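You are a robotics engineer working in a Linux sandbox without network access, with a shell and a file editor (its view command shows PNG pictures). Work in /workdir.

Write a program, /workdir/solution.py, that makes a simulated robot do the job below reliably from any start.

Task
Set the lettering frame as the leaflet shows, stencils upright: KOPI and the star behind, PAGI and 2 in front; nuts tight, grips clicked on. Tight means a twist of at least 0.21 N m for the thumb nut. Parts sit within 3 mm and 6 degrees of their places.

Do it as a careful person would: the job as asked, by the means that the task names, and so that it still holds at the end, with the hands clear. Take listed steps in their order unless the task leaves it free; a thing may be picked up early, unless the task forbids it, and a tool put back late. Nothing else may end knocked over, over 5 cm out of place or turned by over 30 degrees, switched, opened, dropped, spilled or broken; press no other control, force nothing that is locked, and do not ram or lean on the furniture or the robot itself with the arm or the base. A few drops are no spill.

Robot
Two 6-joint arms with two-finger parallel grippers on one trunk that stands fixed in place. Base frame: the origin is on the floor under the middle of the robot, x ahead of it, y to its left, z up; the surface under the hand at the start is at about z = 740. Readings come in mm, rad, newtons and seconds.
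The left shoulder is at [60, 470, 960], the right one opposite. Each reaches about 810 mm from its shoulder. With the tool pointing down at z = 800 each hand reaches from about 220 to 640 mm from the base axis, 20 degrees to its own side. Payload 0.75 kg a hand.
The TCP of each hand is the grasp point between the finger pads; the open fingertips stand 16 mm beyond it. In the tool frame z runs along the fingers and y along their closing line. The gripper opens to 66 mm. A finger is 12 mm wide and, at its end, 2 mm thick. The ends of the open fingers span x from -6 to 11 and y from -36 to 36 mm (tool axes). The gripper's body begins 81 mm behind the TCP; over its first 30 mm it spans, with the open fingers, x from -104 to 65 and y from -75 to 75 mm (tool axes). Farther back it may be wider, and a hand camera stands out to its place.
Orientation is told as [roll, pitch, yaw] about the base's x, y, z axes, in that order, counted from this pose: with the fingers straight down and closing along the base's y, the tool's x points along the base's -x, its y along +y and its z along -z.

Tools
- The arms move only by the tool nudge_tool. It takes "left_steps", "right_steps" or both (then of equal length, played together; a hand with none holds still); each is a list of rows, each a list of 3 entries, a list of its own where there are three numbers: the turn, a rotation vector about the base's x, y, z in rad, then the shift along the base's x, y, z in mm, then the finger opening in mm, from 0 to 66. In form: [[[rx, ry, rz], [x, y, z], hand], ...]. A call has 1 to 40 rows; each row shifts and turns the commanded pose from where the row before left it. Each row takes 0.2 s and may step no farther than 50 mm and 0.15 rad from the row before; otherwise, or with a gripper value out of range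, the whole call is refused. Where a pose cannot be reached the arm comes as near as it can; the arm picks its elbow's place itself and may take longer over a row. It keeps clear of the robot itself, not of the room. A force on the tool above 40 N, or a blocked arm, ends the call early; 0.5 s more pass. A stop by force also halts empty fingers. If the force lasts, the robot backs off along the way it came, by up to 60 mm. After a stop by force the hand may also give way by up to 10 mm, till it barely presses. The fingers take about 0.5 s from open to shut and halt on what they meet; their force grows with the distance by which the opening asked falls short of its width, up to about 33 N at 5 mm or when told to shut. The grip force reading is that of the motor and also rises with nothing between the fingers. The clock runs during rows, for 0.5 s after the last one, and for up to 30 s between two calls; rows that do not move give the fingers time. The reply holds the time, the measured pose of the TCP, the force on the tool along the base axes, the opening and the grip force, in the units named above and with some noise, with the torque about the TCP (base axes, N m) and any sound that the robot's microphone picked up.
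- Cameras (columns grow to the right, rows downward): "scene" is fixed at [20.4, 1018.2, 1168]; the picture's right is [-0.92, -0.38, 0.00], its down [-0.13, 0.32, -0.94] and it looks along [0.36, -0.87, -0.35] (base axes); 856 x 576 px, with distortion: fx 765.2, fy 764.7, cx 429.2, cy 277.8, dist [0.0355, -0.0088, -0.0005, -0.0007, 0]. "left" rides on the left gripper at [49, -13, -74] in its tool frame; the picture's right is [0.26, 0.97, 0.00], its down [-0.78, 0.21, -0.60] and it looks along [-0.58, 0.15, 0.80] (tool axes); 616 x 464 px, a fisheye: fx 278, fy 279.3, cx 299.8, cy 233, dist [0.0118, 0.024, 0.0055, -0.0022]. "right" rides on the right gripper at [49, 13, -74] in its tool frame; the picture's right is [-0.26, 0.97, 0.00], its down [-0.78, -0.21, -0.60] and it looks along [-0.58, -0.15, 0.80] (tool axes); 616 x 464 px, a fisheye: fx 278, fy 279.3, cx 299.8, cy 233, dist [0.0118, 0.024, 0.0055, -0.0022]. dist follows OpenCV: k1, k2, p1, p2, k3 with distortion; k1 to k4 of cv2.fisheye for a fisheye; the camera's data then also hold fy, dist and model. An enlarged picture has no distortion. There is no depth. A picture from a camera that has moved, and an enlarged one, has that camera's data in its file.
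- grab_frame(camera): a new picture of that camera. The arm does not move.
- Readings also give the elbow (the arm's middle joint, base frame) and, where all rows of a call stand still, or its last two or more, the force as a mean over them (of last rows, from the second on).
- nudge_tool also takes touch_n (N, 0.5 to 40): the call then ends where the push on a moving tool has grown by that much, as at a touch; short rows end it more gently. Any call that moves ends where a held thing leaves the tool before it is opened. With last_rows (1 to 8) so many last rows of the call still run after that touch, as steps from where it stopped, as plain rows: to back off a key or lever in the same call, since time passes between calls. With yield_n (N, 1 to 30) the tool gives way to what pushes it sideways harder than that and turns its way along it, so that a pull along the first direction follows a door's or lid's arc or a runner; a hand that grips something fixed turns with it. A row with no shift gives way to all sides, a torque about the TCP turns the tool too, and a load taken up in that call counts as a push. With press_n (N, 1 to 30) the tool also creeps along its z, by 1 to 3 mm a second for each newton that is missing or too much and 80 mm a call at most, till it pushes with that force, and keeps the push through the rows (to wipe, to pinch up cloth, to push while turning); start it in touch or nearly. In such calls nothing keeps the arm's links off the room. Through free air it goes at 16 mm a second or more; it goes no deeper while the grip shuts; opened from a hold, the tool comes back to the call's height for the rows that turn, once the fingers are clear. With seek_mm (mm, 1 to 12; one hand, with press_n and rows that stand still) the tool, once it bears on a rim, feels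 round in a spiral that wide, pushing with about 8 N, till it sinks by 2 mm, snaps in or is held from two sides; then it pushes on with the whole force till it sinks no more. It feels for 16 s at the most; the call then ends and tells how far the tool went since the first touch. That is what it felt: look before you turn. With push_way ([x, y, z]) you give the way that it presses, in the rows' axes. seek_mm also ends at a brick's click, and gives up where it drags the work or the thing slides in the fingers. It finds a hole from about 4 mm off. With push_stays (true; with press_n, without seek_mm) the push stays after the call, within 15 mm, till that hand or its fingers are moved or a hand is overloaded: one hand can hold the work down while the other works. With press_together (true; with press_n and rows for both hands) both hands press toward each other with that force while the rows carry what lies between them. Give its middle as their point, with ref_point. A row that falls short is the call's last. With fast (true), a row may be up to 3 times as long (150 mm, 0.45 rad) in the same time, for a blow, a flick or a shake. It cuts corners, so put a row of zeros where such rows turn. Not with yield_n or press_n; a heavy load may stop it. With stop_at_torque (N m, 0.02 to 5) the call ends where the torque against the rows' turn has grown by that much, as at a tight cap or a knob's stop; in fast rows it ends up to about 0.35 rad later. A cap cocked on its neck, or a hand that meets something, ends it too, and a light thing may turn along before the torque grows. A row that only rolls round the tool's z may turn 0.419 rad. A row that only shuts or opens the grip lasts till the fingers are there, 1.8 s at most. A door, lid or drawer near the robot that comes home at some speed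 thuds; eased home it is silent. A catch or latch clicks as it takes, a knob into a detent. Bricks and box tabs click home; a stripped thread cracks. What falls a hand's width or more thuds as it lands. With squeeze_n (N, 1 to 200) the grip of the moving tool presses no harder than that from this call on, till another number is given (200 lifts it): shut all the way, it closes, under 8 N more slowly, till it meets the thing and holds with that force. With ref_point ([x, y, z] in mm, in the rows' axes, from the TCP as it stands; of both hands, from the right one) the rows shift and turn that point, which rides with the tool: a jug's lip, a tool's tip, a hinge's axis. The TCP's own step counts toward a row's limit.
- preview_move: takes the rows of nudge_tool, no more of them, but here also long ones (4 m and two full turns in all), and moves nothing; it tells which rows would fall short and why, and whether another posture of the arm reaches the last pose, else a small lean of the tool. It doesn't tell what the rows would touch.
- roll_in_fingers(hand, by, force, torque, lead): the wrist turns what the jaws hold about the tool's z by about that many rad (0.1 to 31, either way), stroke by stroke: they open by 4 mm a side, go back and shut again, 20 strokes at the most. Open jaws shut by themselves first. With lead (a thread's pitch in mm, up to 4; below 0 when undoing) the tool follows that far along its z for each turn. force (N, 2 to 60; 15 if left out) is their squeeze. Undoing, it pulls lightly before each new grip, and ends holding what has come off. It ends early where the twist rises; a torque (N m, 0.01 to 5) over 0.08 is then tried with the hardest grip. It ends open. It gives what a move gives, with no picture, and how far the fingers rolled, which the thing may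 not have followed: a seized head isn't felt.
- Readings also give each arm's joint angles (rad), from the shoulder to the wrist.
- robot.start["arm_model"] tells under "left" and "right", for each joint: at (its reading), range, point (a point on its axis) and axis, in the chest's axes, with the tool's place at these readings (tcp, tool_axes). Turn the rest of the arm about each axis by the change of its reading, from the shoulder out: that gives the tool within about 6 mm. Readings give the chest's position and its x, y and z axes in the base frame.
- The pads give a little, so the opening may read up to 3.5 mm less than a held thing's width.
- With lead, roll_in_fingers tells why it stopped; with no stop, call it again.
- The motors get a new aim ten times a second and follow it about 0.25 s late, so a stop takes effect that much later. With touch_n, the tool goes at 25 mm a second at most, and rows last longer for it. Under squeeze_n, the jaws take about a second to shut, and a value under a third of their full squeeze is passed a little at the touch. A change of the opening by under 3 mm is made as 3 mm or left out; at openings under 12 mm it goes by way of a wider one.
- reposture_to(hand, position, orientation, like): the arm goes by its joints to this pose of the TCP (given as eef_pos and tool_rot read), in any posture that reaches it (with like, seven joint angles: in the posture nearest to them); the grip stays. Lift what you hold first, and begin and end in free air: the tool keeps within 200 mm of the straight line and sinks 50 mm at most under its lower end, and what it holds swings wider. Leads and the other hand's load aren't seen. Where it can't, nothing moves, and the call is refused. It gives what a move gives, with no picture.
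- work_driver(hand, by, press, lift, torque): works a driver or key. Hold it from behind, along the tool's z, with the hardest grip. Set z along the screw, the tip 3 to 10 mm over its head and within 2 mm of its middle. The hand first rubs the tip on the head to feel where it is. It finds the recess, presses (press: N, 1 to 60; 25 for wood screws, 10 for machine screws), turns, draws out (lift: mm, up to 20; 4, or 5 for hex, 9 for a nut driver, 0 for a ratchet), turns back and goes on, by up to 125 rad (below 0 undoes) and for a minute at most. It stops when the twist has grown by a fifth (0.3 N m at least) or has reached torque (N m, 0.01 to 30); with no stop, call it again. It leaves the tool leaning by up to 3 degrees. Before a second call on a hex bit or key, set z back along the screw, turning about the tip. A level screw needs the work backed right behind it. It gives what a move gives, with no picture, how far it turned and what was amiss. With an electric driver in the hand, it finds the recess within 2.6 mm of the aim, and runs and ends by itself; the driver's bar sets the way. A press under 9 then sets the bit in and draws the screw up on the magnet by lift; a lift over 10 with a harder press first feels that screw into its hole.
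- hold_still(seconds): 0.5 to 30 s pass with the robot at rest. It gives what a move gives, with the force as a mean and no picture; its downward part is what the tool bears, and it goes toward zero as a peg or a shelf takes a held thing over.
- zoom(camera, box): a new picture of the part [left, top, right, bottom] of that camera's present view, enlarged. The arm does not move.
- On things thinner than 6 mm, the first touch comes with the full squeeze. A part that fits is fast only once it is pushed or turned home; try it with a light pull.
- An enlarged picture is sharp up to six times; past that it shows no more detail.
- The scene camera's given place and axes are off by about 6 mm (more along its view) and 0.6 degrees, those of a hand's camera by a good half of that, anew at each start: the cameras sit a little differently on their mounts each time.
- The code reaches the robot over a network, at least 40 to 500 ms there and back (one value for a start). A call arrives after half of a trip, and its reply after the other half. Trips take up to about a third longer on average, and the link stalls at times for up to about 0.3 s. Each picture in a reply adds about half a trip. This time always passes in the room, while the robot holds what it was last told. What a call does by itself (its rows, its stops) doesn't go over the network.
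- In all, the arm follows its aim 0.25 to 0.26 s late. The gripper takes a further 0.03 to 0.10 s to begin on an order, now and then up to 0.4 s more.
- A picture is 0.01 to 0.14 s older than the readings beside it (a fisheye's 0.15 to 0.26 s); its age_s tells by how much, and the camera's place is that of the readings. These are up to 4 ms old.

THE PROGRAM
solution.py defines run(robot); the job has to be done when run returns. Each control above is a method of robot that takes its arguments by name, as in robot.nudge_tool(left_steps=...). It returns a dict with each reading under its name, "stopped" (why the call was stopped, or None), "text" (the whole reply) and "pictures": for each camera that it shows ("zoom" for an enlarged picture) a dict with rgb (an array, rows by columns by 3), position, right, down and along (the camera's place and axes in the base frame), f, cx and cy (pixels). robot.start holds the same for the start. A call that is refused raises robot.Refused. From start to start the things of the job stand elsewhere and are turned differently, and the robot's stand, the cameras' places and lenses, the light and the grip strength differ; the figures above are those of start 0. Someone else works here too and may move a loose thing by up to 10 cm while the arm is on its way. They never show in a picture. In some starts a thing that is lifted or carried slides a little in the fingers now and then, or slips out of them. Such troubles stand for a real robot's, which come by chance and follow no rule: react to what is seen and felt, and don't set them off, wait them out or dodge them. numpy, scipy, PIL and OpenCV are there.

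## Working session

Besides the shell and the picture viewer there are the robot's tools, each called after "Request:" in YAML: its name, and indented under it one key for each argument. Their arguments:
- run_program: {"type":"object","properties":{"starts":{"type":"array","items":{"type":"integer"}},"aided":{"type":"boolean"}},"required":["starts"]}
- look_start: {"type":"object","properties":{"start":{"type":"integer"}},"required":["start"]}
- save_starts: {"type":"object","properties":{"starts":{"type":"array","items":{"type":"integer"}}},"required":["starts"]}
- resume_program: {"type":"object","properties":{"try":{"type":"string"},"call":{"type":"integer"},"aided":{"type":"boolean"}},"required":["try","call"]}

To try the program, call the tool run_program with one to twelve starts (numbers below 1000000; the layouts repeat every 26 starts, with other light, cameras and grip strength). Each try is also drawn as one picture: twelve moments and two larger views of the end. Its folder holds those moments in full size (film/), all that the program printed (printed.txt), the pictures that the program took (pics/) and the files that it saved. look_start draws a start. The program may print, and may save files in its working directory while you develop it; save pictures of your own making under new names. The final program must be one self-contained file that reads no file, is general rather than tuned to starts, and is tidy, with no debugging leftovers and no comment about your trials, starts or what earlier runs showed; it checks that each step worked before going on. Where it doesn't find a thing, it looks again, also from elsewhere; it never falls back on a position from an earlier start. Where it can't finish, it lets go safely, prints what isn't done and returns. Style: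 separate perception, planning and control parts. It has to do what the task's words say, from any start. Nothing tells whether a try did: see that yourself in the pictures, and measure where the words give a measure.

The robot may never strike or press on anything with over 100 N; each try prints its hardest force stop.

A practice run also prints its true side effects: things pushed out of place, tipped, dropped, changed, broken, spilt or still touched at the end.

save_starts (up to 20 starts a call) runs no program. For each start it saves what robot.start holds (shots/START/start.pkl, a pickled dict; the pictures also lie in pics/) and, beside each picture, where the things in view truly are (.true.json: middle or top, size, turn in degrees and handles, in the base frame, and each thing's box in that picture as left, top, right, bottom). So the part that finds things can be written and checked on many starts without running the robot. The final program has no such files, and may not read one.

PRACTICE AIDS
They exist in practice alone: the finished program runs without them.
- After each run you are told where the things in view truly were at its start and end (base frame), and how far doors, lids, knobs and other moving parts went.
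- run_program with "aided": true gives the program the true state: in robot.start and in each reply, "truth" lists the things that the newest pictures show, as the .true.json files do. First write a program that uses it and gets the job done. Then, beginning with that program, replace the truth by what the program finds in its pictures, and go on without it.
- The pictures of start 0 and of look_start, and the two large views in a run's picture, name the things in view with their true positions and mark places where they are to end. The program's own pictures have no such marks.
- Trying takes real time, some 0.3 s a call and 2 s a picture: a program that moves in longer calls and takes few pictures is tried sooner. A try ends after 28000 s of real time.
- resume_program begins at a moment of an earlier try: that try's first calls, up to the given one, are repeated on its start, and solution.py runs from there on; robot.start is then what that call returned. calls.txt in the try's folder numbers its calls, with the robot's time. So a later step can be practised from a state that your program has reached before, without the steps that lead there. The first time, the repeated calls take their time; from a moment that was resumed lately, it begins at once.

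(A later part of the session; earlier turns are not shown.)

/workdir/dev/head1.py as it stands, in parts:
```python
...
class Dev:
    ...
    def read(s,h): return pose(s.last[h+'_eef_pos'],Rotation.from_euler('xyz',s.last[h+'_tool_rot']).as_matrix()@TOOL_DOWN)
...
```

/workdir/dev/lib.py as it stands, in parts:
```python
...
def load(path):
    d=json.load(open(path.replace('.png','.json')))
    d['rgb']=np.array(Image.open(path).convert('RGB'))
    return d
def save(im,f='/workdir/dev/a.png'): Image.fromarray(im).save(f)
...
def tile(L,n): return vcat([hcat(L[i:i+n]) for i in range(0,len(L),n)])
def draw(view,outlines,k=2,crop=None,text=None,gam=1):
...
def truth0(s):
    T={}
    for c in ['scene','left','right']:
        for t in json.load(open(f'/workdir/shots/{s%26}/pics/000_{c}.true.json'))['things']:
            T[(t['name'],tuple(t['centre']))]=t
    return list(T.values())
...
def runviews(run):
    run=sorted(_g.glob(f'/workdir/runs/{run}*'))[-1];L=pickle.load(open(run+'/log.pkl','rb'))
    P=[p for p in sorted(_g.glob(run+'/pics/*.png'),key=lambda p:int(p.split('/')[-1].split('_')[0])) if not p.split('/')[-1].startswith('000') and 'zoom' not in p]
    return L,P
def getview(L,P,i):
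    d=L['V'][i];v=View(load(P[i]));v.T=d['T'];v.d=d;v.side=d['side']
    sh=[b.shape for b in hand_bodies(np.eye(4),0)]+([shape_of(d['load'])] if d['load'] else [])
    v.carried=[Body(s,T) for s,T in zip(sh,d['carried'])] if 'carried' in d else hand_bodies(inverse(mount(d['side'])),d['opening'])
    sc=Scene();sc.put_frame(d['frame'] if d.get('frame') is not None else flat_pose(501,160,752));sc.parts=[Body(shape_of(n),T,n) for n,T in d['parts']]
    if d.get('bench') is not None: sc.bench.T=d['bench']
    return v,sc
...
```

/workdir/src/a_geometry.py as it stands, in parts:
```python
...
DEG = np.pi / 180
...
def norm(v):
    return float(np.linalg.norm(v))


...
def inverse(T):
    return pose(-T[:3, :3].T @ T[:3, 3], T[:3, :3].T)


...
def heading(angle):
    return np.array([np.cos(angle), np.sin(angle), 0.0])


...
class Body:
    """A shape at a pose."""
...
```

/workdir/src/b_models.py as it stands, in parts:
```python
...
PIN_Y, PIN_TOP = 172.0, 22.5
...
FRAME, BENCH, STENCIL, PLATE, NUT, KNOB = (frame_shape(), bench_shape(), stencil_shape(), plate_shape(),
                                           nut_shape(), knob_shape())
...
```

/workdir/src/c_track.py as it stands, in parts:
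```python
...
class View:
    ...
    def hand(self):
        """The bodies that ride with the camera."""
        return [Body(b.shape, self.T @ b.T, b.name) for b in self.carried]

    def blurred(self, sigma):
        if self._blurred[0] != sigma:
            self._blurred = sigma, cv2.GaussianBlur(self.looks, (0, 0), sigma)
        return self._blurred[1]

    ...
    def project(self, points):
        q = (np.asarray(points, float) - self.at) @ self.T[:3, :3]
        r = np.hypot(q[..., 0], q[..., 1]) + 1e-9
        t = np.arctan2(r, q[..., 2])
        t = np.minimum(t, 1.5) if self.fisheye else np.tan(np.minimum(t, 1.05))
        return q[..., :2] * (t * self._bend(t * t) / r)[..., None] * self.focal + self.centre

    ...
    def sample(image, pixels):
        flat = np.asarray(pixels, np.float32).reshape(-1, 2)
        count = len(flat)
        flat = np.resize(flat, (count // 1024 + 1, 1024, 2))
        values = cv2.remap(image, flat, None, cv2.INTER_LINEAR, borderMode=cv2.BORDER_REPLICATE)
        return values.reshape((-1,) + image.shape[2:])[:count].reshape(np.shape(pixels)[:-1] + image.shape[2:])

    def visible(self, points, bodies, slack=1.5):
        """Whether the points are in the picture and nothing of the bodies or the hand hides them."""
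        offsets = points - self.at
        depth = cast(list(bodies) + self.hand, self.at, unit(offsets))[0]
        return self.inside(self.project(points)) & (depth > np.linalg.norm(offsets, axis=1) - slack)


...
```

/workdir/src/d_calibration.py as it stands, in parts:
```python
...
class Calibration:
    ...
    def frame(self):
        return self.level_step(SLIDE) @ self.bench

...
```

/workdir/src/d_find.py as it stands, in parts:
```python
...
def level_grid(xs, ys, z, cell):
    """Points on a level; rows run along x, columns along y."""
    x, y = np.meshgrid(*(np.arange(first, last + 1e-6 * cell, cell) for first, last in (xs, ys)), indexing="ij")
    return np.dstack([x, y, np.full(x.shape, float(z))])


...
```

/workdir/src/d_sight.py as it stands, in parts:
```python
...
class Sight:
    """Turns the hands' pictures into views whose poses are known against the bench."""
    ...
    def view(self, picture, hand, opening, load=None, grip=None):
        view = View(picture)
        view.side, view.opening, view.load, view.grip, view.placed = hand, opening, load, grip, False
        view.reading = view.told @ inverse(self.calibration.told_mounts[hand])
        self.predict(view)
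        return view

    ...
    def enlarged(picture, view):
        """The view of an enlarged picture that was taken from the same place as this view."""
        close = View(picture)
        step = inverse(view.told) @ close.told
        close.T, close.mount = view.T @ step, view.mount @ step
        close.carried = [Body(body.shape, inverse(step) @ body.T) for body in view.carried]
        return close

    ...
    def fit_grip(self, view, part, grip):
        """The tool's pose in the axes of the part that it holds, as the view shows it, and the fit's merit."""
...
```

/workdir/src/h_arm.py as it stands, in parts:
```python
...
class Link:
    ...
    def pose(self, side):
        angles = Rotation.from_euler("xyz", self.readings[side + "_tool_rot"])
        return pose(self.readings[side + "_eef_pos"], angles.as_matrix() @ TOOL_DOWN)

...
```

View /workdir/dev/a.png

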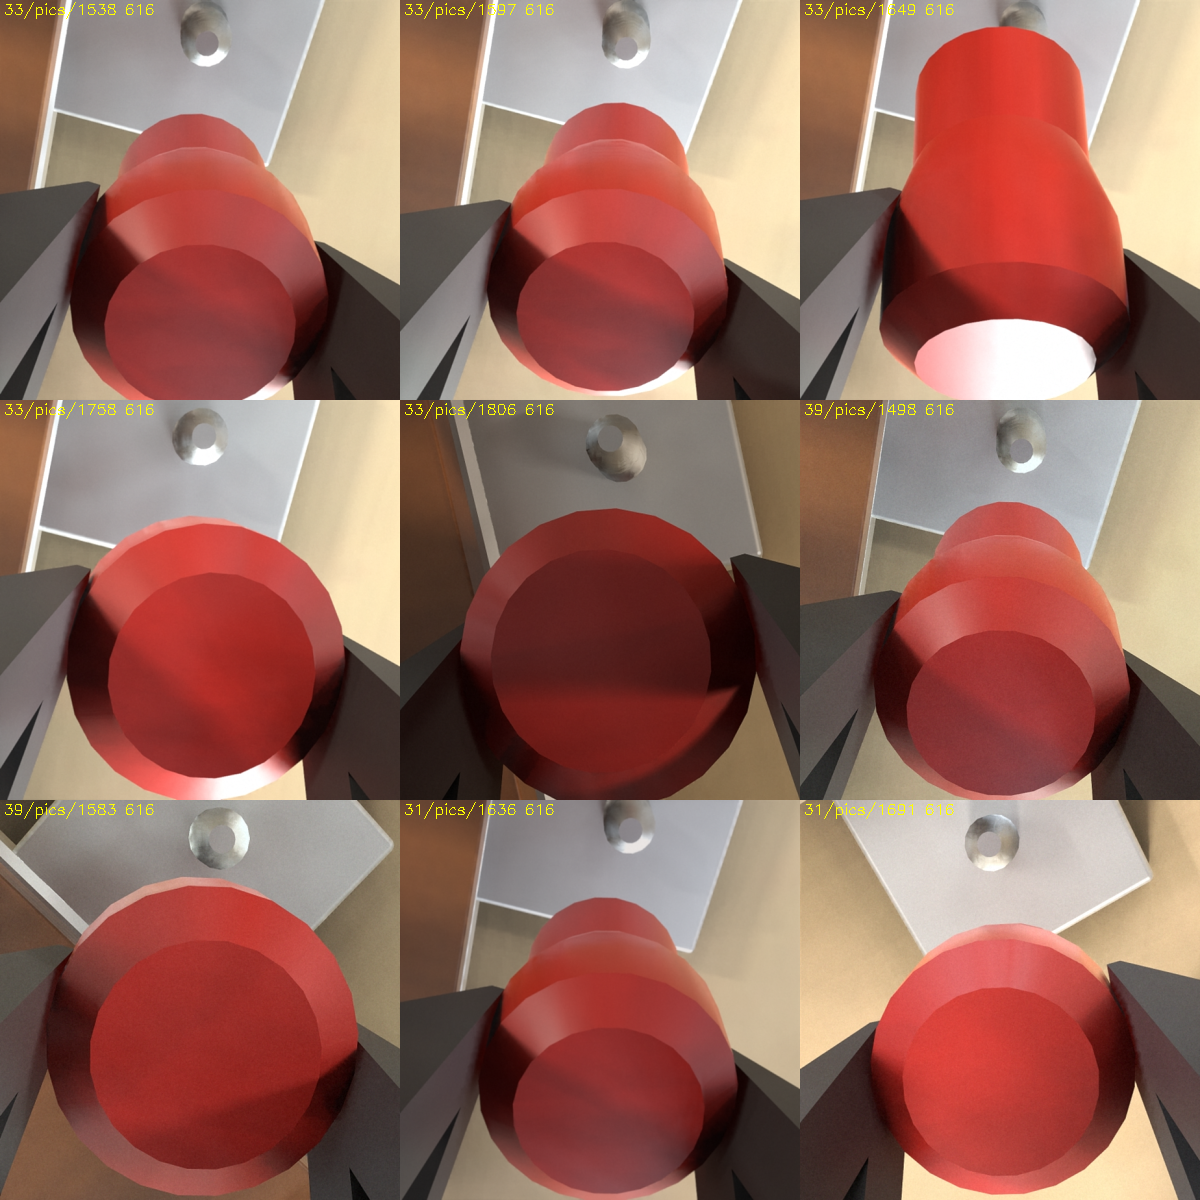

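```bash
cd /workdir && sed -n '/^class Outline/,$p' src/c_track.py; sed -n '/^class Solid/,/^class Body/p' src/a_geometry.py; sed -n '/def view/,/def fit_mount/p' src/d_sight.py
```

```text
class Outline:
    """Points at which a body's paint should end against another paint in one view."""

    def __init__(self, view, body, scene, limit=500, behind=UNKNOWN, clear=3.0):
        self.view, self.body = view, body
        shape, R = body.shape, body.T[:3, :3]
        points = apply(body.T, shape.points)
        facing = np.einsum("ijk,ik->ij", shape.normals, unit(view.at - points) @ R)
        paint = np.where(facing[:, 0] > facing[:, 1], shape.paints[:, 0], shape.paints[:, 1])
        front = facing > 0
        crease = front.all(1) & (shape.paints.max(1) == GREY_SIDE) & (shape.paints.min(1) == GREY)
        keep = np.flatnonzero(((front[:, 0] != front[:, 1]) & (paint != UNKNOWN) | crease)
                              & view.inside(view.project(points)))
        if len(keep) > 3 * limit:
            keep = keep[np.linspace(0, len(keep) - 1, 3 * limit).astype(int)]
        points, paint, crease = points[keep], np.where(crease, GREY, paint)[keep], crease[keep]
        tangents = shape.tangents[keep] @ R.T
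        outward = np.where(crease[:, None], shape.normals[keep].sum(1) * (1, 1, 0), shape.normals[keep].sum(1)) @ R.T
        pixels = view.project(points)
        along = view.project(points + tangents * 0.2) - pixels
        normals = unit(along)[:, ::-1] * (1, -1)
        sign = np.sign(((view.project(points + outward * 0.2) - pixels) * normals).sum(1))
        normals *= sign[:, None]
        bodies = [body] + [b for b in list(scene) + view.hand if b is not body]
        probes = pixels + normals * np.array([-0.7, 1.2, clear])[:, None, None]
        depth, found, owner = (a.reshape(3, -1) for a in cast(bodies, view.at, view.rays(probes.reshape(-1, 2))))
        distance = np.linalg.norm(points - view.at, axis=1)
        found = np.where(owner < 0, behind, found)
        good = (owner[0] == 0) & (depth[0] > distance - 2.5) & (found[1] == found[2]) & (found[1] != paint)
        good &= (depth[1] > distance - 3) & (owner[1] == owner[2]) & (np.linalg.norm(along, axis=1) > 0.02)
        good &= (found[0] != found[1]) & ~((owner[1] == 0) & (found[1] == GREY))
        step = (LOOKS[found[1]] - LOOKS[paint]) / LOOK_NOISE
        size = np.linalg.norm(step, axis=1)
        good &= np.nan_to_num(size) > 0.8
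        good = np.flatnonzero(good)
        if len(good) > limit:
            good = good[np.linspace(0, len(good) - 1, limit).astype(int)]
        self.local = shape.points[keep][good]
        self.normals = normals[good]
        self.weights = (step[good] / size[good, None] / LOOK_NOISE).astype(np.float32)
        self.contrast = size[good]
        self.targets, self.found = pixels[good], np.zeros(len(good), bool)

    def __len__(self):
        return len(self.local)

    def pixels(self):
        return self.view.project(apply(self.body.T, self.local))

    def _profiles(self, image, pixels, offsets):
        across = self.normals[:, None, :] * offsets[None, :, None]
        along = self.normals[:, None, ::-1] * (1.3, -1.3)
        return sum(self.view.sample(image, pixels[:, None] + across + k * along) for k in (-1, 0, 1)) / 3

    def search(self, reach):
        """Finds the expected step of colour within so many pixels across each point."""
        if not len(self):
            return
        pixels, rows = self.pixels(), np.arange(len(self))
        offsets = np.arange(-reach - 1.5, reach + 1.6, 0.5)
        values = np.einsum("ijk,ik->ij", self._profiles(self.view.looks, pixels, offsets), self.weights)
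        steps = (values[:, 6:] - values[:, :-6]) / self.contrast[:, None]
        offsets = offsets[3:-3]
        sharp = values[:, 4:-2] - values[:, 2:-4]
        peak = np.zeros(steps.shape, bool)
        peak[:, 1:-1] = (sharp[:, 1:-1] >= sharp[:, :-2]) & (sharp[:, 1:-1] > sharp[:, 2:])
        merit = np.where(peak, np.minimum(steps, 0.8) * (1 - 0.5 * (offsets / reach) ** 2), 0)
        best = merit.argmax(1)
        self.found = (merit[rows, best] > 0) & (steps[rows, best] > 0.2)
        self.targets = pixels + self.normals * offsets[best, None]
        # The edge lies where the colours of its two sides are mixed half and half.
        fine = np.arange(-2.0, 2.1, 0.5)
        colours = self._profiles(self.view.colour, self.targets, fine)
        first, change = colours[:, 0], colours[:, -1] - colours[:, 0]
        share = np.einsum("ijk,ik->ij", colours - first[:, None], change) / ((change ** 2).sum(1)[:, None] + 1e-6)
        area = (np.clip(share, 0, 1).sum(1) - 0.5) * 0.5
        self.targets += self.normals * np.clip(2.0 - area, -1, 1)[:, None]

    def misses(self):
        return ((self.pixels() - self.targets) * self.normals).sum(1)

    def slopes(self):
        """The points and how their misses change as they move."""
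        points = apply(self.body.T, self.local)
        shifted = self.view.project(points + 0.1 * np.eye(3)[:, None]) - self.view.project(points)
        return points, (shifted * self.normals).sum(2).T / 0.1

    def agreement(self, tolerance=1.3):
        """How many of the points have their edge."""
        return int((self.found & (np.abs(self.misses()) < tolerance)).sum()) if len(self) else 0


def fit(pairs, things, expected, information, scene, reaches=(8, 4, 2.5), riders=(), **outline_options):
    """Moves things (views or bodies) till the outlines of the (view, body) pairs lie on the pictures' edges.

    The information matrix holds them to their expected poses; the riders go with the last of the things.
    Returns the outlines and the poses' covariance.
    """
    slot = {id(thing): slice(6 * i, 6 * i + 6) for i, thing in enumerate(things)}
    outlines = []
    for turn_number, reach in enumerate(reaches):
        if turn_number == 0 or reaches[turn_number - 1] > 3:
            outlines = [Outline(view, body, scene, **outline_options) for view, body in pairs]
        for outline in outlines:
            outline.search(reach)
        for scale in np.geomspace(reach * 0.7, max(reach * 0.2, 0.6), 4):
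            H = information.copy()
            g = information @ np.concatenate([gap(thing.T, T) for thing, T in zip(things, expected)])
            for outline in filter(len, outlines):
                miss = outline.misses()
                points, slopes = outline.slopes()
                weight = outline.found / (1 + (miss / scale) ** 2) ** 2 / max(scale, 1.2) ** 2
                J = np.zeros((len(miss), len(g)))
                for thing, sign in ((things[-1] if outline.body in riders else outline.body, 1), (outline.view, -1)):
                    if id(thing) in slot:
                        J[:, slot[id(thing)]] = sign * np.c_[slopes, np.cross(points - thing.at, slopes)]
                H += J.T @ (J * weight[:, None])
                g += J.T @ (miss * weight)
            step = -np.linalg.solve(H, g)
            for thing in things:
                before, thing.T = thing.T, moved(thing.T, step[slot[id(thing)]])
            for rider in riders:
                rider.T = things[-1].T @ inverse(before) @ rider.T
    return outlines, np.linalg.inv(H)


def agreement(outlines, tolerance=1.3):
    """The share of outline points that have their edge, and their number."""
    count = sum(o.agreement(tolerance) for o in outlines)
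    return count / max(sum(map(len, outlines)), 1), count


def merit_of(outlines, tolerance=0.9):
    """From 0 to 1: how closely the outlines lie on the pictures' edges; few points count for less."""
    misses = np.concatenate([np.where(o.found, o.misses(), 99) for o in outlines if len(o)] + [[99] * 6])
    return float(np.exp(-0.5 * (misses / tolerance) ** 2).mean())


def edge_scores(outlines, pixel_sets, blur):
    """For each trial placing of the outlines' points, how much of the expected steps is there."""
    view = outlines[0].view
    looks = view.blurred(blur / 2)
    normals = np.vstack([o.normals for o in outlines]) * blur
    weights = np.vstack([o.weights / o.contrast[:, None] for o in outlines])
    steps = view.sample(looks, pixel_sets + normals) - view.sample(looks, pixel_sets - normals)
    return (np.clip((steps * weights).sum(-1), -0.2, 0.7) * view.inside(pixel_sets)).mean(-1)


def aim_view(view, bodies, scene, angle, rolls=(0,)):
    """Coarse search for a view's orientation within this angle."""
    outlines = [o for o in (Outline(view, b, scene, 300 // len(bodies) + 40) for b in bodies) if len(o)]
    if not outlines:
        return
    points = np.vstack([apply(o.body.T, o.local) for o in outlines]) - view.at
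    blur = max(2.5, angle * view.focal[0] / 8)
    grid = np.arange(-angle, angle + 1e-6, blur / view.focal[0])
    trials = np.array(list(itertools.product(grid, grid, rolls))) @ view.T[:3, :3].T
    pixels = view.project(np.einsum("nj,tjk->tnk", points, Rotation.from_rotvec(trials).as_matrix()) + view.at)
    scores = edge_scores(outlines, pixels, blur) * (1 - 0.1 * (trials ** 2).sum(1) / angle ** 2)
    view.T = moved(view.T, np.r_[0, 0, 0, trials[scores.argmax()]])


def promising_poses(body, views, scene, information, behind, count):
    """So many poses of a body, about as far off as the information allows, at which its edges match best."""
    outlines = [o for o in (Outline(view, body, scene, 80, behind) for view in views) if len(o)]
    if not outlines:
        return []
    steps = SCATTER @ np.linalg.cholesky(np.linalg.inv(information)).T
    turns = Rotation.from_rotvec(steps[:, 3:]).as_matrix().swapaxes(1, 2)
    pixels = [o.view.project(o.local @ body.T[:3, :3].T @ turns + body.at + steps[:, None, :3]) for o in outlines]
    scores = sum(len(o) * edge_scores([o], placings, 4) for o, placings in zip(outlines, pixels))
    pixels, poses = np.hstack(pixels), []
    for _ in range(count):
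        best = scores.argmax()
        poses.append(moved(body.T, steps[best]))
        scores[np.linalg.norm(pixels - pixels[best], axis=2).mean(1) < 5] = -np.inf
    return poses
class Solid:
    """A convex polyhedron with one paint on top and another on its steep faces."""

    def __init__(self, points, paint, side=None):
        hull = ConvexHull(np.asarray(points, float))
        _, first, face_of = np.unique(np.round(hull.equations, 4) + 0.0, axis=0,
                                      return_index=True, return_inverse=True)
        face_of = face_of.ravel()
        self.planes = hull.equations[first]
        self.corners = hull.points[hull.vertices]
        self.paints = np.where(self.planes[:, 2] > 0.5, paint, paint if side is None else side)
        self.edges = []
        for i, (triangle, neighbours) in enumerate(zip(hull.simplices, hull.neighbors)):
            for k, j in enumerate(neighbours):
                if i < j and face_of[i] != face_of[j]:
                    a, b = hull.points[np.delete(triangle, k)]
                    self.edges.append((a, b, face_of[i], face_of[j]))


class Shape:
    """Convex solids in one frame, with points strewn along their edges, at most so many on each."""

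    def __init__(self, solids, spacing=3.0, most=200):
        self.solids = solids
        self.corners = np.vstack([s.corners for s in solids])
        self.middle = (self.corners.min(0) + self.corners.max(0)) / 2
        self.radius = np.linalg.norm(self.corners - self.middle, axis=1).max()
        rows = []
        for s in solids:
            for a, b, f, g in s.edges:
                length = norm(b - a)
                if length < 1.9:
                    continue
                count = int(np.clip(round(length / (spacing if length < 320 else 3 * spacing)), 1, most))
                for t in (np.arange(count) + 0.5) / count:
                    rows.append(np.r_[a + t * (b - a), (b - a) / length, s.planes[f, :3],
                                      s.planes[g, :3], s.paints[f], s.paints[g]])
        rows = np.array(rows)
        self.points, self.tangents = rows[:, 0:3], rows[:, 3:6]
        self.normals = rows[:, 6:12].reshape(-1, 2, 3)
        self.paints = rows[:, 12:].astype(int)

    def cast(self, origin, rays):
        """Distance and paint of the first face that each ray meets (shape axes)."""
        depth, paint = np.full(len(rays), np.inf), np.zeros(len(rays), int)
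        for s in self.solids:
            middle = (s.corners.min(0) + s.corners.max(0)) / 2 - origin
            radius2 = ((s.corners - origin - middle) ** 2).sum(1).max()
            near = np.flatnonzero(middle @ middle - np.maximum(rays @ middle, 0) ** 2 <= radius2)
            if not len(near):
                continue
            slope = rays[near] @ s.planes[:, :3].T
            slope[slope == 0] = 1e-9
            t = -(s.planes[:, :3] @ origin + s.planes[:, 3]) / slope
            entry = np.where(slope < 0, t, -np.inf)
            face = entry.argmax(1)
            first = entry[np.arange(len(near)), face]
            hit = (first < np.where(slope > 0, t, np.inf).min(1)) & (first > 0) & (first < depth[near])
            depth[near[hit]], paint[near[hit]] = first[hit], s.paints[face[hit]]
        return depth, paint


def box(xs, ys, zs, paint, side=None, bevel=0.0):
    """A cuboid; the bevel takes off its upper edges."""
    (x0, x1), (y0, y1), (z0, z1) = sorted(xs), sorted(ys), sorted(zs)
    bx, by = np.ones(2) * bevel
    points = list(itertools.product((x0, x1), (y0, y1), (z0, z1 - max(bx, by))))
    points += list(itertools.product((x0 + bx, x1 - bx), (y0 + by, y1 - by), (z1,)))
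    return Solid(np.unique(points, axis=0), paint, side)


def lathe(profile, paint, side=None, centre=(0, 0), facets=16):
    """A faceted solid of revolution about z; the profile lists (radius to the corners, height)."""
    angles = (np.arange(facets) + 0.5) * 2 * np.pi / facets
    return Solid([(centre[0] + r * np.cos(a), centre[1] + r * np.sin(a), z)
                  for r, z in profile for a in angles], paint, side)


class Body:
    def view(self, picture, hand, opening, load=None, grip=None):
        view = View(picture)
        view.side, view.opening, view.load, view.grip, view.placed = hand, opening, load, grip, False
        view.reading = view.told @ inverse(self.calibration.told_mounts[hand])
        self.predict(view)
        return view

    def predict(self, view):
        """Puts the view and the frame where the calibration expects them; returns the covariance of that."""
        (view.T, frame), slopes, noise = self.calibration.expect_view(view.side, view.reading)
        self.scene.put_frame(frame)
        view.mount = self.calibration.mount(view.side)
        tool = inverse(view.mount)
        view.carried = hand_bodies(tool, view.opening)
        if view.load:
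            view.carried.append(Body(view.load.shape, tool @ inverse(view.grip)))
        return self.calibration.doubt(slopes, noise)

    @staticmethod
    def enlarged(picture, view):
        """The view of an enlarged picture that was taken from the same place as this view."""
        close = View(picture)
        step = inverse(view.told) @ close.told
        close.T, close.mount = view.T @ step, view.mount @ step
        close.carried = [Body(body.shape, inverse(step) @ body.T) for body in view.carried]
        return close

    def find_frame(self, view):
        """Localises a view of a hand that is not yet calibrated; True if the frame was found."""
        for x, y, yaw in flat_guesses([view], FRAME, BOARD_Z + FRAME_TOP, (250, 800), (-400, 600),
                                      np.arange(-30, 31, 5) * DEG, 3):
            seen = flat_pose(x, y, BOARD_Z, yaw)
            if not self.calibrated:
                self.calibration.bench = self.scene.bench.T = seen
            if self.localise(view, self.calibration.frame @ inverse(seen)):
                self.calibrated.add(view.side)
                return True
        return False

    def follow_frame(self, view):
        """Looks for a frame that has slid far from where it was; True if the view shows it."""
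        before = self.calibration.frame
        shape, level = (PLATE, PLATE_Z + 5) if self.scene.clamped else (FRAME, FRAME_TOP)
        xs, ys = before[:2, 3, None] + (-330, 330)
        for x, y, yaw in flat_guesses([view], shape, BOARD_Z + level, xs, ys, np.arange(-45, 46, 5) * DEG, 3):
            self.calibration.put_frame(flat_pose(x, y, BOARD_Z, yaw), 5, 2 * DEG)
            if self.localise(view):
                return True
        self.calibration.put_frame(before, 5, 2 * DEG)
        self.predict(view)
        return False

    def localise(self, view, hint=np.eye(4), learn=True):
        """Fits a view to the frame and the bench and lets the calibration learn from it; True if it fits."""
        scene = self.scene
        doubt = self.predict(view)
        expected = [view.T, scene.frame.T]
        vague = np.sqrt((np.diag(doubt)[3:6] + (np.diag(doubt)[:3] + np.diag(doubt)[6:9]) / 250 ** 2).max())
        best, landmarks = None, scene.fixtures + [part for part in scene.fitted if part.shape is PLATE]
        for wide in (False, True) if vague < 0.5 * DEG else (True,):
            view.T = hint @ expected[0]
            scene.put_frame(expected[1])
            information = np.linalg.inv(doubt * (4 if wide and vague < 0.5 * DEG else 1))
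            if wide:
                angle = np.clip(2.5 * vague, 2 * DEG, 8 * DEG)
                aim_view(view, landmarks, scene.bodies, angle, np.linspace(-angle, angle, 5) / 2)
            outlines, remaining = fit([(view, body) for body in landmarks], [view, scene.frame], expected, information,
                                      scene.bodies, (8, 5, 5, 4, 2.5) if wide else (4, 2.5), list(scene.fitted))
            share, count = agreement(outlines)
            step = np.r_[gap(view.T, expected[0]), gap(scene.frame.T, expected[1])]
            least_share, least_count = (0.65, 150 if vague > 2 * DEG else 60) if wide else (0.55, 30)
            good = share > least_share and count > least_count and step @ information @ step < 60
            if not best and not wide or good and (not best or count > 1.15 * best[0]): view.share, view.step, view.count, view.chi, view.outlines, view.wide = share, step, count, step @ information @ step, outlines, wide #DEV
            if not hasattr(view,'share'): view.share, view.step, view.count, view.chi, view.outlines, view.wide = share, step, count, step @ information @ step, outlines, wide #DEV
            if good and (not best or count > 1.15 * best[0]):
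                best = count, [view.T, scene.frame.T], information, remaining
            if share > 0.8 or count < 60 * share:
                break
        view.placed = best is not None
        view.contrary = not view.placed and share < 0.35 and sum(map(len, outlines)) > 100
        if best and learn:
            self.calibration.learn(functools.partial(self.calibration.expect_view, view.side, view.reading), *best[1:])
        self.predict(view)
        if best:
            view.T = best[1][0]
        return view.placed

    def fit_mount(self, view):
```

```bash
cd /workdir && python3 - <<'E'
exec(open('dev/lib.py').read())
print({(t['name'],tuple(t['size'])) for s in range(26) for t in truth0(s) if 'grip' in t['name'] and t['centre'][2] in (772,760)})
print([t for s in range(3) for t in truth0(s) if 'grip' in t['name']][:2])
E
cat > dev/zooms.py <<'E'
exec(open('/workdir/dev/lib.py').read())
import re
def zoomcases(run,name='grip'):
    L,P=runviews(run);R=sorted(_g.glob(f'/workdir/runs/{run}*'))[-1];said=open(R+'/said.txt').read().split('\n');out=[]
    num=lambda p:int(p.split('/')[-1].split('_')[0])
    for z in sorted(_g.glob(R+'/pics/*_zoom.png'),key=num):
        i=max(k for k,p in enumerate(P) if num(p)<num(z))
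        if i>=len(L['V']): continue
        v,sc=getview(L,P,i)
        if v.d['load']!=name: continue
        v.mount=inverse(v.carried[-1].T@v.d['grip']);c=Sight.enlarged(load(z),v)
        k=[n for n,s in enumerate(said) if s.startswith('  grip') and f'view {i} ' in s][0];taps=[]
        for s in said[k+2:]:
            if not s.startswith('  tap'): break
            taps.append([float(x) for x in re.findall(r'-?\d+\.\d*',s)][5:8])
        out.append(dict(z=z,v=v,c=c,sc=sc,taps=np.array(taps),line=said[k],after=said[k+2+len(taps):k+22+len(taps)],tag=run[-2:]+'/%d'%i))
    return out
if __name__=='__main__':
    ims=[]
    for run in ['033_start33','033_start39','033_start31']:
        for d in zoomcases(run):
            c,v=d['c'],d['v'];si=Sight(None,d['sc']);g,m=si.fit_grip(c,Body(KNOB,np.eye(4)),v.d['grip'])
            O=c.held.outlines
            ims.append(cv2.resize(draw(O[0].view,O,1,None,d['tag']+' %.2f'%m),(480,480),interpolation=cv2.INTER_AREA))
    save(tile([ims[k] for k in (0,1,3,4,6,8)],3))
E
python3 dev/zooms.py
```

```text
{('lifting grip', (28.0, 28.0, 40.0))}
[{'name': 'lifting grip', 'centre': [337.0, 339.0, 765.0], 'size': [28.0, 28.0, 40.0], 'yaw': -30.0, 'tilt': 83, 'foot_top_z': [749.0, 782.0], 'box': [564, 83, 598, 123]}, {'name': 'lifting grip', 'centre': [376.0, 324.0, 765.0], 'size': [28.0, 28.0, 40.0], 'yaw': -23.0, 'tilt': 83, 'foot_top_z': [749.0, 782.0], 'box': [593, 81, 624, 126]}]
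```

View /workdir/dev/a.png

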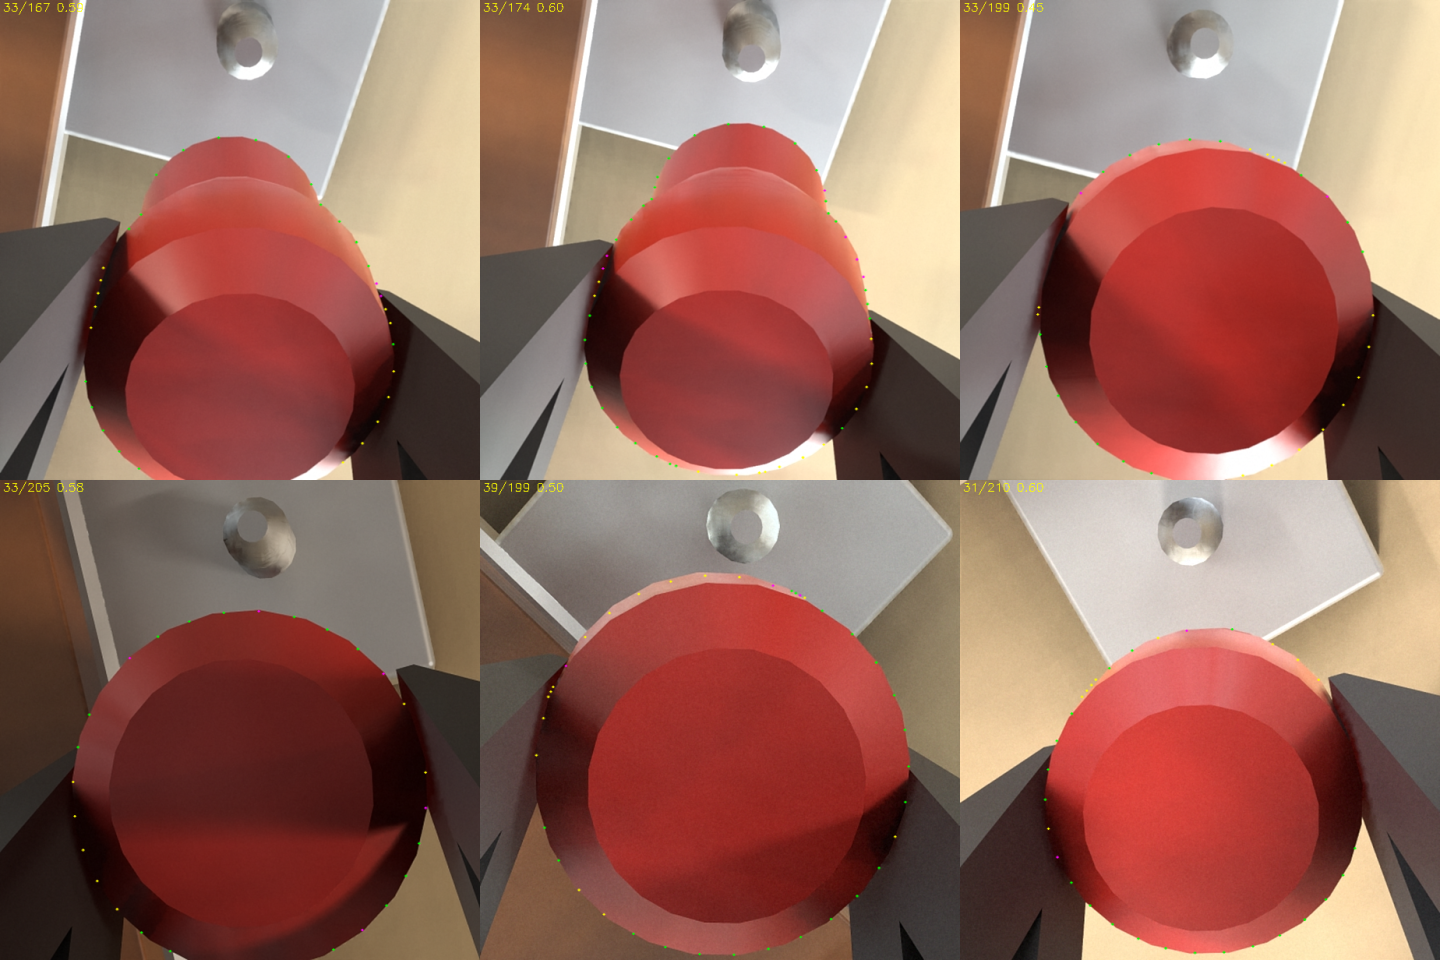

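```bash
cd /workdir && sed -n '/^class View/,/^class Outline/p' src/c_track.py | head -90; cat > dev/pinfit.py <<'E'
exec(open('/workdir/dev/zooms.py').read().split("if __name__")[0])
def fit_rims(view,rims,T,reach=5):
    ways=np.array([heading(a) for a in np.arange(0,360,10)*DEG])
    points=np.vstack([T[:3,3]+r*ways+z*Z for r,z in rims]);ways=np.tile(ways,(len(rims),1))
    shown=view.visible(points,[])
    shifts=level_grid((-reach,reach),(-reach,reach),0,0.2).reshape(-1,1,3)
    L=view.blurred(1.0)
    a,b=(view.sample(L,view.project((points+s*0.3*ways)[shown]+shifts))[...,0] for s in (1,-1))
    sc=np.minimum(np.abs(a-b)/0.15,1).mean(1)
    return shifts[sc.argmax(),0],sc.max(),shown.mean(),points
ims=[]
for run in ['033_start33','033_start39','033_start31','031_start28','031_start51','031_start35','031_start36']:
    for d in zoomcases(run):
        c,v,sc=d['c'],d['v'],d['sc'];held=c.hand[-1].T
        T=min((sc.frame.T@pose((0,y,0)) for y in (PIN_Y,-PIN_Y)),key=lambda T:norm(T[:3,3]-held[:3,3]))
        best=max(((fit_rims(c,[(r1,22.5),(r2,z2)],T),r1,r2,z2) for r1 in (1.6,1.8,2.0) for r2 in (3.8,4.0,4.2,4.4) for z2 in (18.5,19.5,20.5)),key=lambda e:e[0][1])
        s,m,sh,p=fit_rims(c,[(1.8,22.5),(4.0,19.5)],T)
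        print(d['tag'],s[:2],'%.2f %.2f'%(m,sh),'best %.2f'%best[0][1],best[1:],best[0][0][:2],'taps',len(d['taps']),d['taps'][0,2],d['taps'][-1])
        im=c.rgb.copy()
        for q in c.project(p+s): cv2.circle(im,(int(q[0]*16),int(q[1]*16)),8,(0,255,0),-1,cv2.LINE_AA,4)
        q=c.project(p+s).mean(0).astype(int);im=np.pad(im,((70,70),(70,70),(0,0)))[q[1]:q[1]+140,q[0]:q[0]+140];ims.append(cv2.resize(im,(200,200)))
save(tile(ims,6))
E
python3 dev/pinfit.py
```

```text
class View:
    """A picture with its camera's lens and pose (axes: right, down, along)."""

    def __init__(self, picture):
        self.rgb = np.ascontiguousarray(picture["rgb"])
        u, _, v = np.linalg.svd(np.array([picture[k] for k in ("right", "down", "along")], float).T)
        self.told = pose(picture["position"], u @ v)
        self.T = self.told.copy()
        self.focal = np.array([picture["f"], picture.get("fy", picture["f"])], float)
        self.centre = np.array([picture["cx"], picture["cy"]], float)
        self.fisheye = picture.get("model") == "fisheye"
        self.k = np.array(picture.get("dist", np.zeros(4)), float)
        self.colour = self.rgb.astype(np.float32)
        red, green, blue = cv2.split(np.log(cv2.GaussianBlur(self.colour, (0, 0), 0.8) + 8))
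        self.looks = cv2.merge([(red + green + blue) / 3, red - blue, red - green])
        self.carried, self._blurred = [], (0, self.looks)

    @property
    def at(self):
        return self.T[:3, 3]

    @property
    def hand(self):
        """The bodies that ride with the camera."""
        return [Body(b.shape, self.T @ b.T, b.name) for b in self.carried]

    def blurred(self, sigma):
        if self._blurred[0] != sigma:
            self._blurred = sigma, cv2.GaussianBlur(self.looks, (0, 0), sigma)
        return self._blurred[1]

    def _bend(self, t2):
        k = self.k
        if self.fisheye:
            return 1 + t2 * (k[0] + t2 * (k[1] + t2 * (k[2] + t2 * k[3])))
        return 1 + t2 * (k[0] + t2 * k[1])

    def project(self, points):
        q = (np.asarray(points, float) - self.at) @ self.T[:3, :3]
        r = np.hypot(q[..., 0], q[..., 1]) + 1e-9
        t = np.arctan2(r, q[..., 2])
        t = np.minimum(t, 1.5) if self.fisheye else np.tan(np.minimum(t, 1.05))
        return q[..., :2] * (t * self._bend(t * t) / r)[..., None] * self.focal + self.centre

    def rays(self, pixels):
        q = (np.asarray(pixels, float) - self.centre) / self.focal
        bent = np.linalg.norm(q, axis=-1) + 1e-9
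        t = bent
        for _ in range(6):
            t = bent / self._bend(t * t)
        t = t if self.fisheye else np.arctan(t)
        return np.concatenate([q * (np.sin(t) / bent)[..., None], np.cos(t)[..., None]], -1) @ self.T[:3, :3].T

    def on_level(self, pixels, z):
        """Where the rays through these pixels meet the level z."""
        rays = self.rays(pixels)
        return self.at + rays * ((z - self.at[2]) / np.minimum(rays[..., 2], -1e-3))[..., None]

    def inside(self, pixels, margin=4):
        height, width = self.rgb.shape[:2]
        ok = ((pixels > margin) & (pixels < (width - 1 - margin, height - 1 - margin))).all(-1)
        if self.fisheye:
            ok &= np.linalg.norm(pixels - (width / 2, height / 2), axis=-1) < 0.49 * width - margin
        return ok

    @staticmethod
    def sample(image, pixels):
        flat = np.asarray(pixels, np.float32).reshape(-1, 2)
        count = len(flat)
        flat = np.resize(flat, (count // 1024 + 1, 1024, 2))
        values = cv2.remap(image, flat, None, cv2.INTER_LINEAR, borderMode=cv2.BORDER_REPLICATE)
        return values.reshape((-1,) + image.shape[2:])[:count].reshape(np.shape(pixels)[:-1] + image.shape[2:])

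    def visible(self, points, bodies, slack=1.5):
        """Whether the points are in the picture and nothing of the bodies or the hand hides them."""
        offsets = points - self.at
        depth = cast(list(bodies) + self.hand, self.at, unit(offsets))[0]
        return self.inside(self.project(points)) & (depth > np.linalg.norm(offsets, axis=1) - slack)


class Outline:
33/167 [-2.  0.] 0.74 1.00 best 0.76 (1.8, 4.2, 19.5) [-2.2  0. ] taps 8 1.3 [-4.9 -2.4 -6.8]
33/174 [-1.6 -0.6] 0.77 1.00 best 0.79 (1.8, 4.2, 18.5) [-1.6 -0.6] taps 6 0.5 [-5.1 -1.7 -8.5]
33/178 [-4.6 -2. ] 0.46 1.00 best 0.53 (1.6, 3.8, 18.5) [-4.6 -2.2] taps 14 -7.1 [ -4.   -1.1 -10. ]
33/199 [-0.8 -0.4] 0.81 1.00 best 0.82 (1.8, 4.2, 18.5) [-0.8 -0.4] taps 2 1.5 [-1.4 -0.9 -6.1]
33/205 [-0.4 -0.6] 0.75 1.00 best 0.78 (1.8, 4.2, 18.5) [-0.4 -0.6] taps 2 1.7 [-1.8 -1.4 -7.1]
39/187 [-0.2 -1.6] 0.72 1.00 best 0.74 (1.8, 4.2, 19.5) [-0.4 -1.6] taps 2 1.9 [-0.5 -0.9 -8.4]
39/199 [-0.2 -1.4] 0.73 1.00 best 0.75 (1.8, 4.2, 18.5) [ 0.  -1.2] taps 6 1.2 [ 0.9 -2.8 -1.9]
31/197 [-3.6  0. ] 0.73 1.00 best 0.74 (1.8, 3.8, 20.5) [-3.4  0.2] taps 2 2.3 [-1.5  0.2 -7.4]
31/210 [-1.  -0.4] 0.80 1.00 best 0.80 (1.8, 4.0, 19.5) [-1.  -0.4] taps 2 1.6 [-0.6 -0.  -8.6]
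28/109 [-0.6 -0.2] 0.76 1.00 best 0.79 (1.8, 4.2, 18.5) [-0.6 -0.2] taps 2 1.9 [ 0.3 -0.1 -6.7]
28/115 [-0.6 -0.8] 0.85 1.00 best 0.86 (1.8, 4.2, 19.5) [-0.6 -0.8] taps 2 2.0 [-0.5  0.8 -6.3]
51/201 [1.  0.4] 0.72 1.00 best 0.74 (2.0, 4.2, 19.5) [ 0.6 -0.2] taps 2 1.6 [ 0.2 -0.3 -7.4]
51/207 [-1.6 -0.6] 0.88 1.00 best 0.90 (1.8, 4.2, 18.5) [-1.4 -0.8] taps 2 1.0 [-1.1 -0.  -2.8]
35/135 [-1.2  0.4] 0.64 1.00 best 0.68 (1.8, 4.0, 18.5) [-1.2  0.4] taps 2 1.7 [ 0.1 -0.1 -8.3]
35/145 [ 0.4 -0.8] 0.71 1.00 best 0.76 (1.8, 4.2, 18.5) [ 0.4 -1. ] taps 2 -4.7 [ 0.1 -1.6 -8.1]
36/134 [ 0.2 -0.2] 0.73 0.96 best 0.75 (1.8, 4.2, 18.5) [ 0.2 -0.4] taps 3 2.0 [ 1.  -0.8 -4.7]
36/139 [-0.2 -0.4] 0.84 1.00 best 0.84 (1.8, 4.2, 18.5) [-0.4 -0.6] taps 2 2.2 [-0.5  1.  -5.2]
```

View /workdir/dev/a.png

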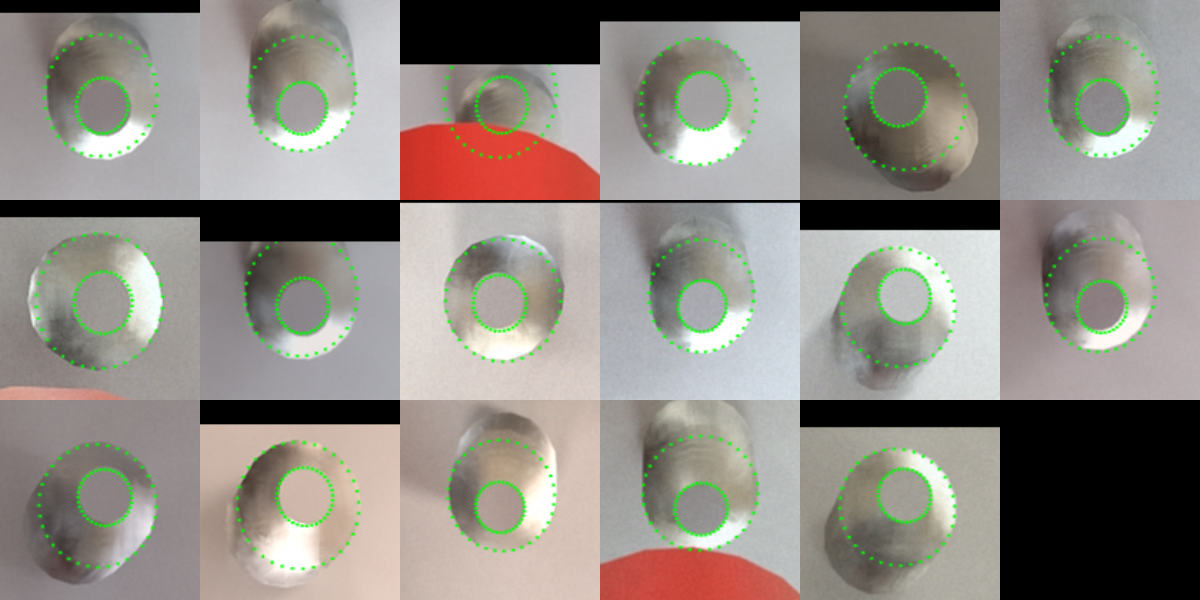

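```bash
cd /workdir && for s in 39 31 33; do echo == $s; grep -B9 -E "TROUBLE set_stencil the (stencil has|frame)|FELL SH" runs/033_start$s/said.txt | grep -vE "^  (sign|seen)" | cut -c1-150 | sed 's/  */ /g'; done
```

```text
== 39
 lies 0.71 [-0.2 -0.7 1.3]
pick I [441.8 15.3 761.3] left 52 [-179 -15 0] skew 0 cost 4.1 last True t 216.2
 miss [-0.8 0.6 -1.4] opening 50.9 grip force 32.4
 grip 0.87 [-0.6 0.1 0.2] [ 0.2 0.4 -0.4] view 38 True 0.98 120 [-0.7 -0.1 0.3]
 place [592.1 162.1 768. ] [ 90 -15 0] hover miss [ 1. -0.4 1.2] end miss [-0.7 -0.3 2.1] [-7.1 3.3 4.4]
 place [592.1 162.1 768. ] [ 89 -15 0] hover miss [ 1. -0.4 1.2] end miss [ 0.1 -0.3 2. ] [-14.5 6.7 3.5]
 seated I 0.87 [ 0.2 -0.4 1.6] [-6. 0.7 0. ] slide [ 0.2 1.5 -0.2] view 39
TROUBLE set_stencil the stencil has not sunk into its pocket t 247.5
--
 place [410. 104. 760.] [89 47 -1] hover miss [-0.1 -0.4 0.7] end miss [ 0.2 -0.8 2.8] [-2.3 -3.2 3. ]
 lies 0.71 [-0. -1.5 2.4]
pick P [410. 102.5 762.4] left 52 [179 0 0] skew 0 cost 3.3 last True t 647.3
 miss [-1. 0.9 -0. ] opening 50.9 grip force 33.4
 grip 0.77 [-0.3 0. -0.2] [ 0.1 -0.2 -0.3] view 100 True 0.92 70 [-0.1 0.1 0.4]
 place [514.1 295.4 768. ] [90 0 0] hover miss [-0.6 -0.8 -0.3] end miss [-0.3 -0.5 0.5] [-4.3 2.1 2.3]
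 seated P 0.85 [0.1 0.1 1.9] [-0.1 0.8 0.4] slide [-0.8 0. -0.1] view 101
TROUBLE set_stencil the stencil has not sunk into its pocket t 677.8
== 31
 miss [0.3 0.3 1.3] opening 38.9 grip force 29.2
 grip 0.83 [-0.9 0.1 -0.5] [-0.8 0.3 0.4] view 41 True 0.89 137 [0.6 0.7 0.9]
 place [458. -65. 760.] [-179 -30 -1] hover miss [ 0.7 -0.6 0.3] end miss [-0.3 -0.2 0.2] [-3.4 -4.6 3.3]
 lies 0.83 [-0.4 -0.8 1. ]
pick * [457.6 -65.8 761. ] left 52 [ 90 -30 0] skew 0 cost 5.6 last True t 335.1
 miss [-0.9 -0.2 1.6] opening 51.0 grip force 29.2
 [44] left NOT PLACED 0.33 47 3 [ 0.4 -0.4 0.1] [-0.1 -0. 0.1]
TROUBLE set_stencil the frame is not where it was t 354.0
--
pick 2 [ 452.1 -198.8 760. ] right 52 [90 30 0] skew 0 cost 5.8 last True t 619.8
 miss [-1.2 -0.5 -1.2] opening 51.0 grip force 28.9
 [78] right NOT PLACED 0.35 35 15 [0.5 0.8 1. ] [ 0.2 -0.2 -0.1]
 grip 0.73 [ 0.2 -0.1 -1.2] [ 0.2 -0.3 -0.2] view 78 False 0.35 35 [0.5 0.8 1. ]
 place [487.5 40.4 771. ] [93 30 0] hover miss [0.1 0.7 0.3] end miss [1. 0.9 1.6] [2.1 2.3 1.4]
 place [487.5 40.4 771. ] [92 30 0] hover miss [0.1 0.7 0.3] end miss [ 1.1 -0.3 0.4] [ 9.5 8.3 -4.2]
 seated 2 0.84 [ 0.4 -3.7 2.7] [-0.1 0.2 0.1] slide [-86.9 11.8 3. ] view 79
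TROUBLE set_stencil the stencil has not sunk into its pocket t 645.4
--
 miss [ 1.1 -0.7 0.2] opening 51.0 grip force 29.4
 grip 0.6 [ 2.9 0.2 -1.5] [-0.1 -0.6 -0.3] view 98 True 0.97 78 [ 0.4 -1.1 0.6]
 place [481.7 172.4 768. ] [-88 30 0] hover miss [ 0.5 0. -2. ] end miss [ 0.7 -0.1 3.6] [-5.7 6.3 11.2]
 place [481.7 172.4 768. ] [-88 30 0] hover miss [ 0.5 0. -2. ] end miss [0.6 0.1 3. ] [-5.7 4.2 10.3]
 place [481.7 172.4 768. ] [-87 30 0] hover miss [ 0.5 0. -2. ] end miss [0.6 0.3 2.7] [1.2 2.3 8.2]
 place [481.7 172.4 768. ] [-87 30 0] hover miss [ 0.5 0. -2. ] end miss [0.6 0.4 2.7] [0.6 1.6 6.5]
 [99] left NOT PLACED 0.6 84 5 [ 0.1 0.1 -0.2] [ 0.1 -0. 0.1]
 seated A 0.78 [-1. -1.2 2.1] [-4.4 0.3 0.8] slide [-86.4 11.8 2.8] view 100
TROUBLE set_stencil the stencil has not sunk into its pocket t 807.5
 seated A 0.75 [ 0.1 -1. 0.6] [-3.7 -0.2 1.1] slide [-87.3 9.5 2.9] view 102
pick A [481.6 172.9 766.6] left 52 [94 -4 0] skew 0 cost 3.7 last True t 809.6
 miss [-0.2 0.9 0.3] opening 51.0 grip force 28.7
 grip 0.68 [ 0. 0.2 -1.3] [0.7 2.3 0.2] view 104 True 0.8 108 [-0.2 -0.1 0.2]
 place [482.1 174. 768. ] [94 2 0] hover miss [-0.2 0.6 0.3] end miss [ 1.7 -0.8 4. ] [-4.1 4.2 4.9]
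 place [482.1 174. 768. ] [93 2 0] hover miss [-0.2 0.6 0.3] end miss [-1.1 -0.1 0.2] [ 3.5 -1.5 1.8]
 seated A 0.78 [ 0.8 -3.9 2.2] [-0.7 -0.4 0.1] slide [-88.4 13.4 3.1] view 105
TROUBLE set_stencil the stencil has not sunk into its pocket t 828.8
--
pick nut [393.8 1.9 748.2] right 27.5 [179 -45 0] skew 0 cost 6.2 last True t 915.9
 miss [0.2 0. 0.7] opening 26.9 grip force 28.9
 [121] right ok 0.81 211 37 [-0.9 3. 0. ] [0.7 0.9 0.5]
 grip 0.67 [ 1.1 0.3 -1.7] [ 0.7 0.2 -0. ] view 121 True 0.81 211
 post 0.04 [-0.1 -0. -0. ]
 tap [ 4. -3.7] [ 3.9 -3.4 7.6] [ 7.1 -1.7 0.9] [-7.8 -6.3 9.1]
 tap [-0.2 -0.5] [-2.7 -0.6 9.8] [-0.9 0.7 0.6] [-7.5 -5.9 10. ]
 tap [ 0. -1.] [-1.4 -2.3 11.7] [-0.5 -2.1 -3.8] [-14.9 -11.6 10.4]
 FELL SHORT [ 2.6 -6.4 0. 0.4 0.1 40.5]
== 33
 [63] right NOT PLACED 0.96 43 4 [-0.3 -0.8 -0.3] [-0.1 0.1 0. ]
 found [('I', [596, -225, 760], 0)] of ['I']
pick I [ 596. -224.8 760. ] right 52 [92 38 0] skew 0 cost 6.4 last True t 495.0
 miss [-0. -0.2 0.2] opening 51.0 grip force 31.0
 grip 0.64 [-0.5 -0.2 -0.1] [0.2 0.6 1. ] view 66 True 0.96 77 [-0. -0. 0.4]
 place [459.8 63.7 768. ] [97 38 0] hover miss [-0.4 -0.5 -0.9] end miss [-0.4 -0. 2.8] [-4.8 -4.8 4.8]
 seated I 0.81 [0.1 0.7 1.3] [-5.1 0.4 0.7] slide [-42. 2.6 1.7] view 67
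TROUBLE set_stencil the stencil has not sunk into its pocket t 515.2
```

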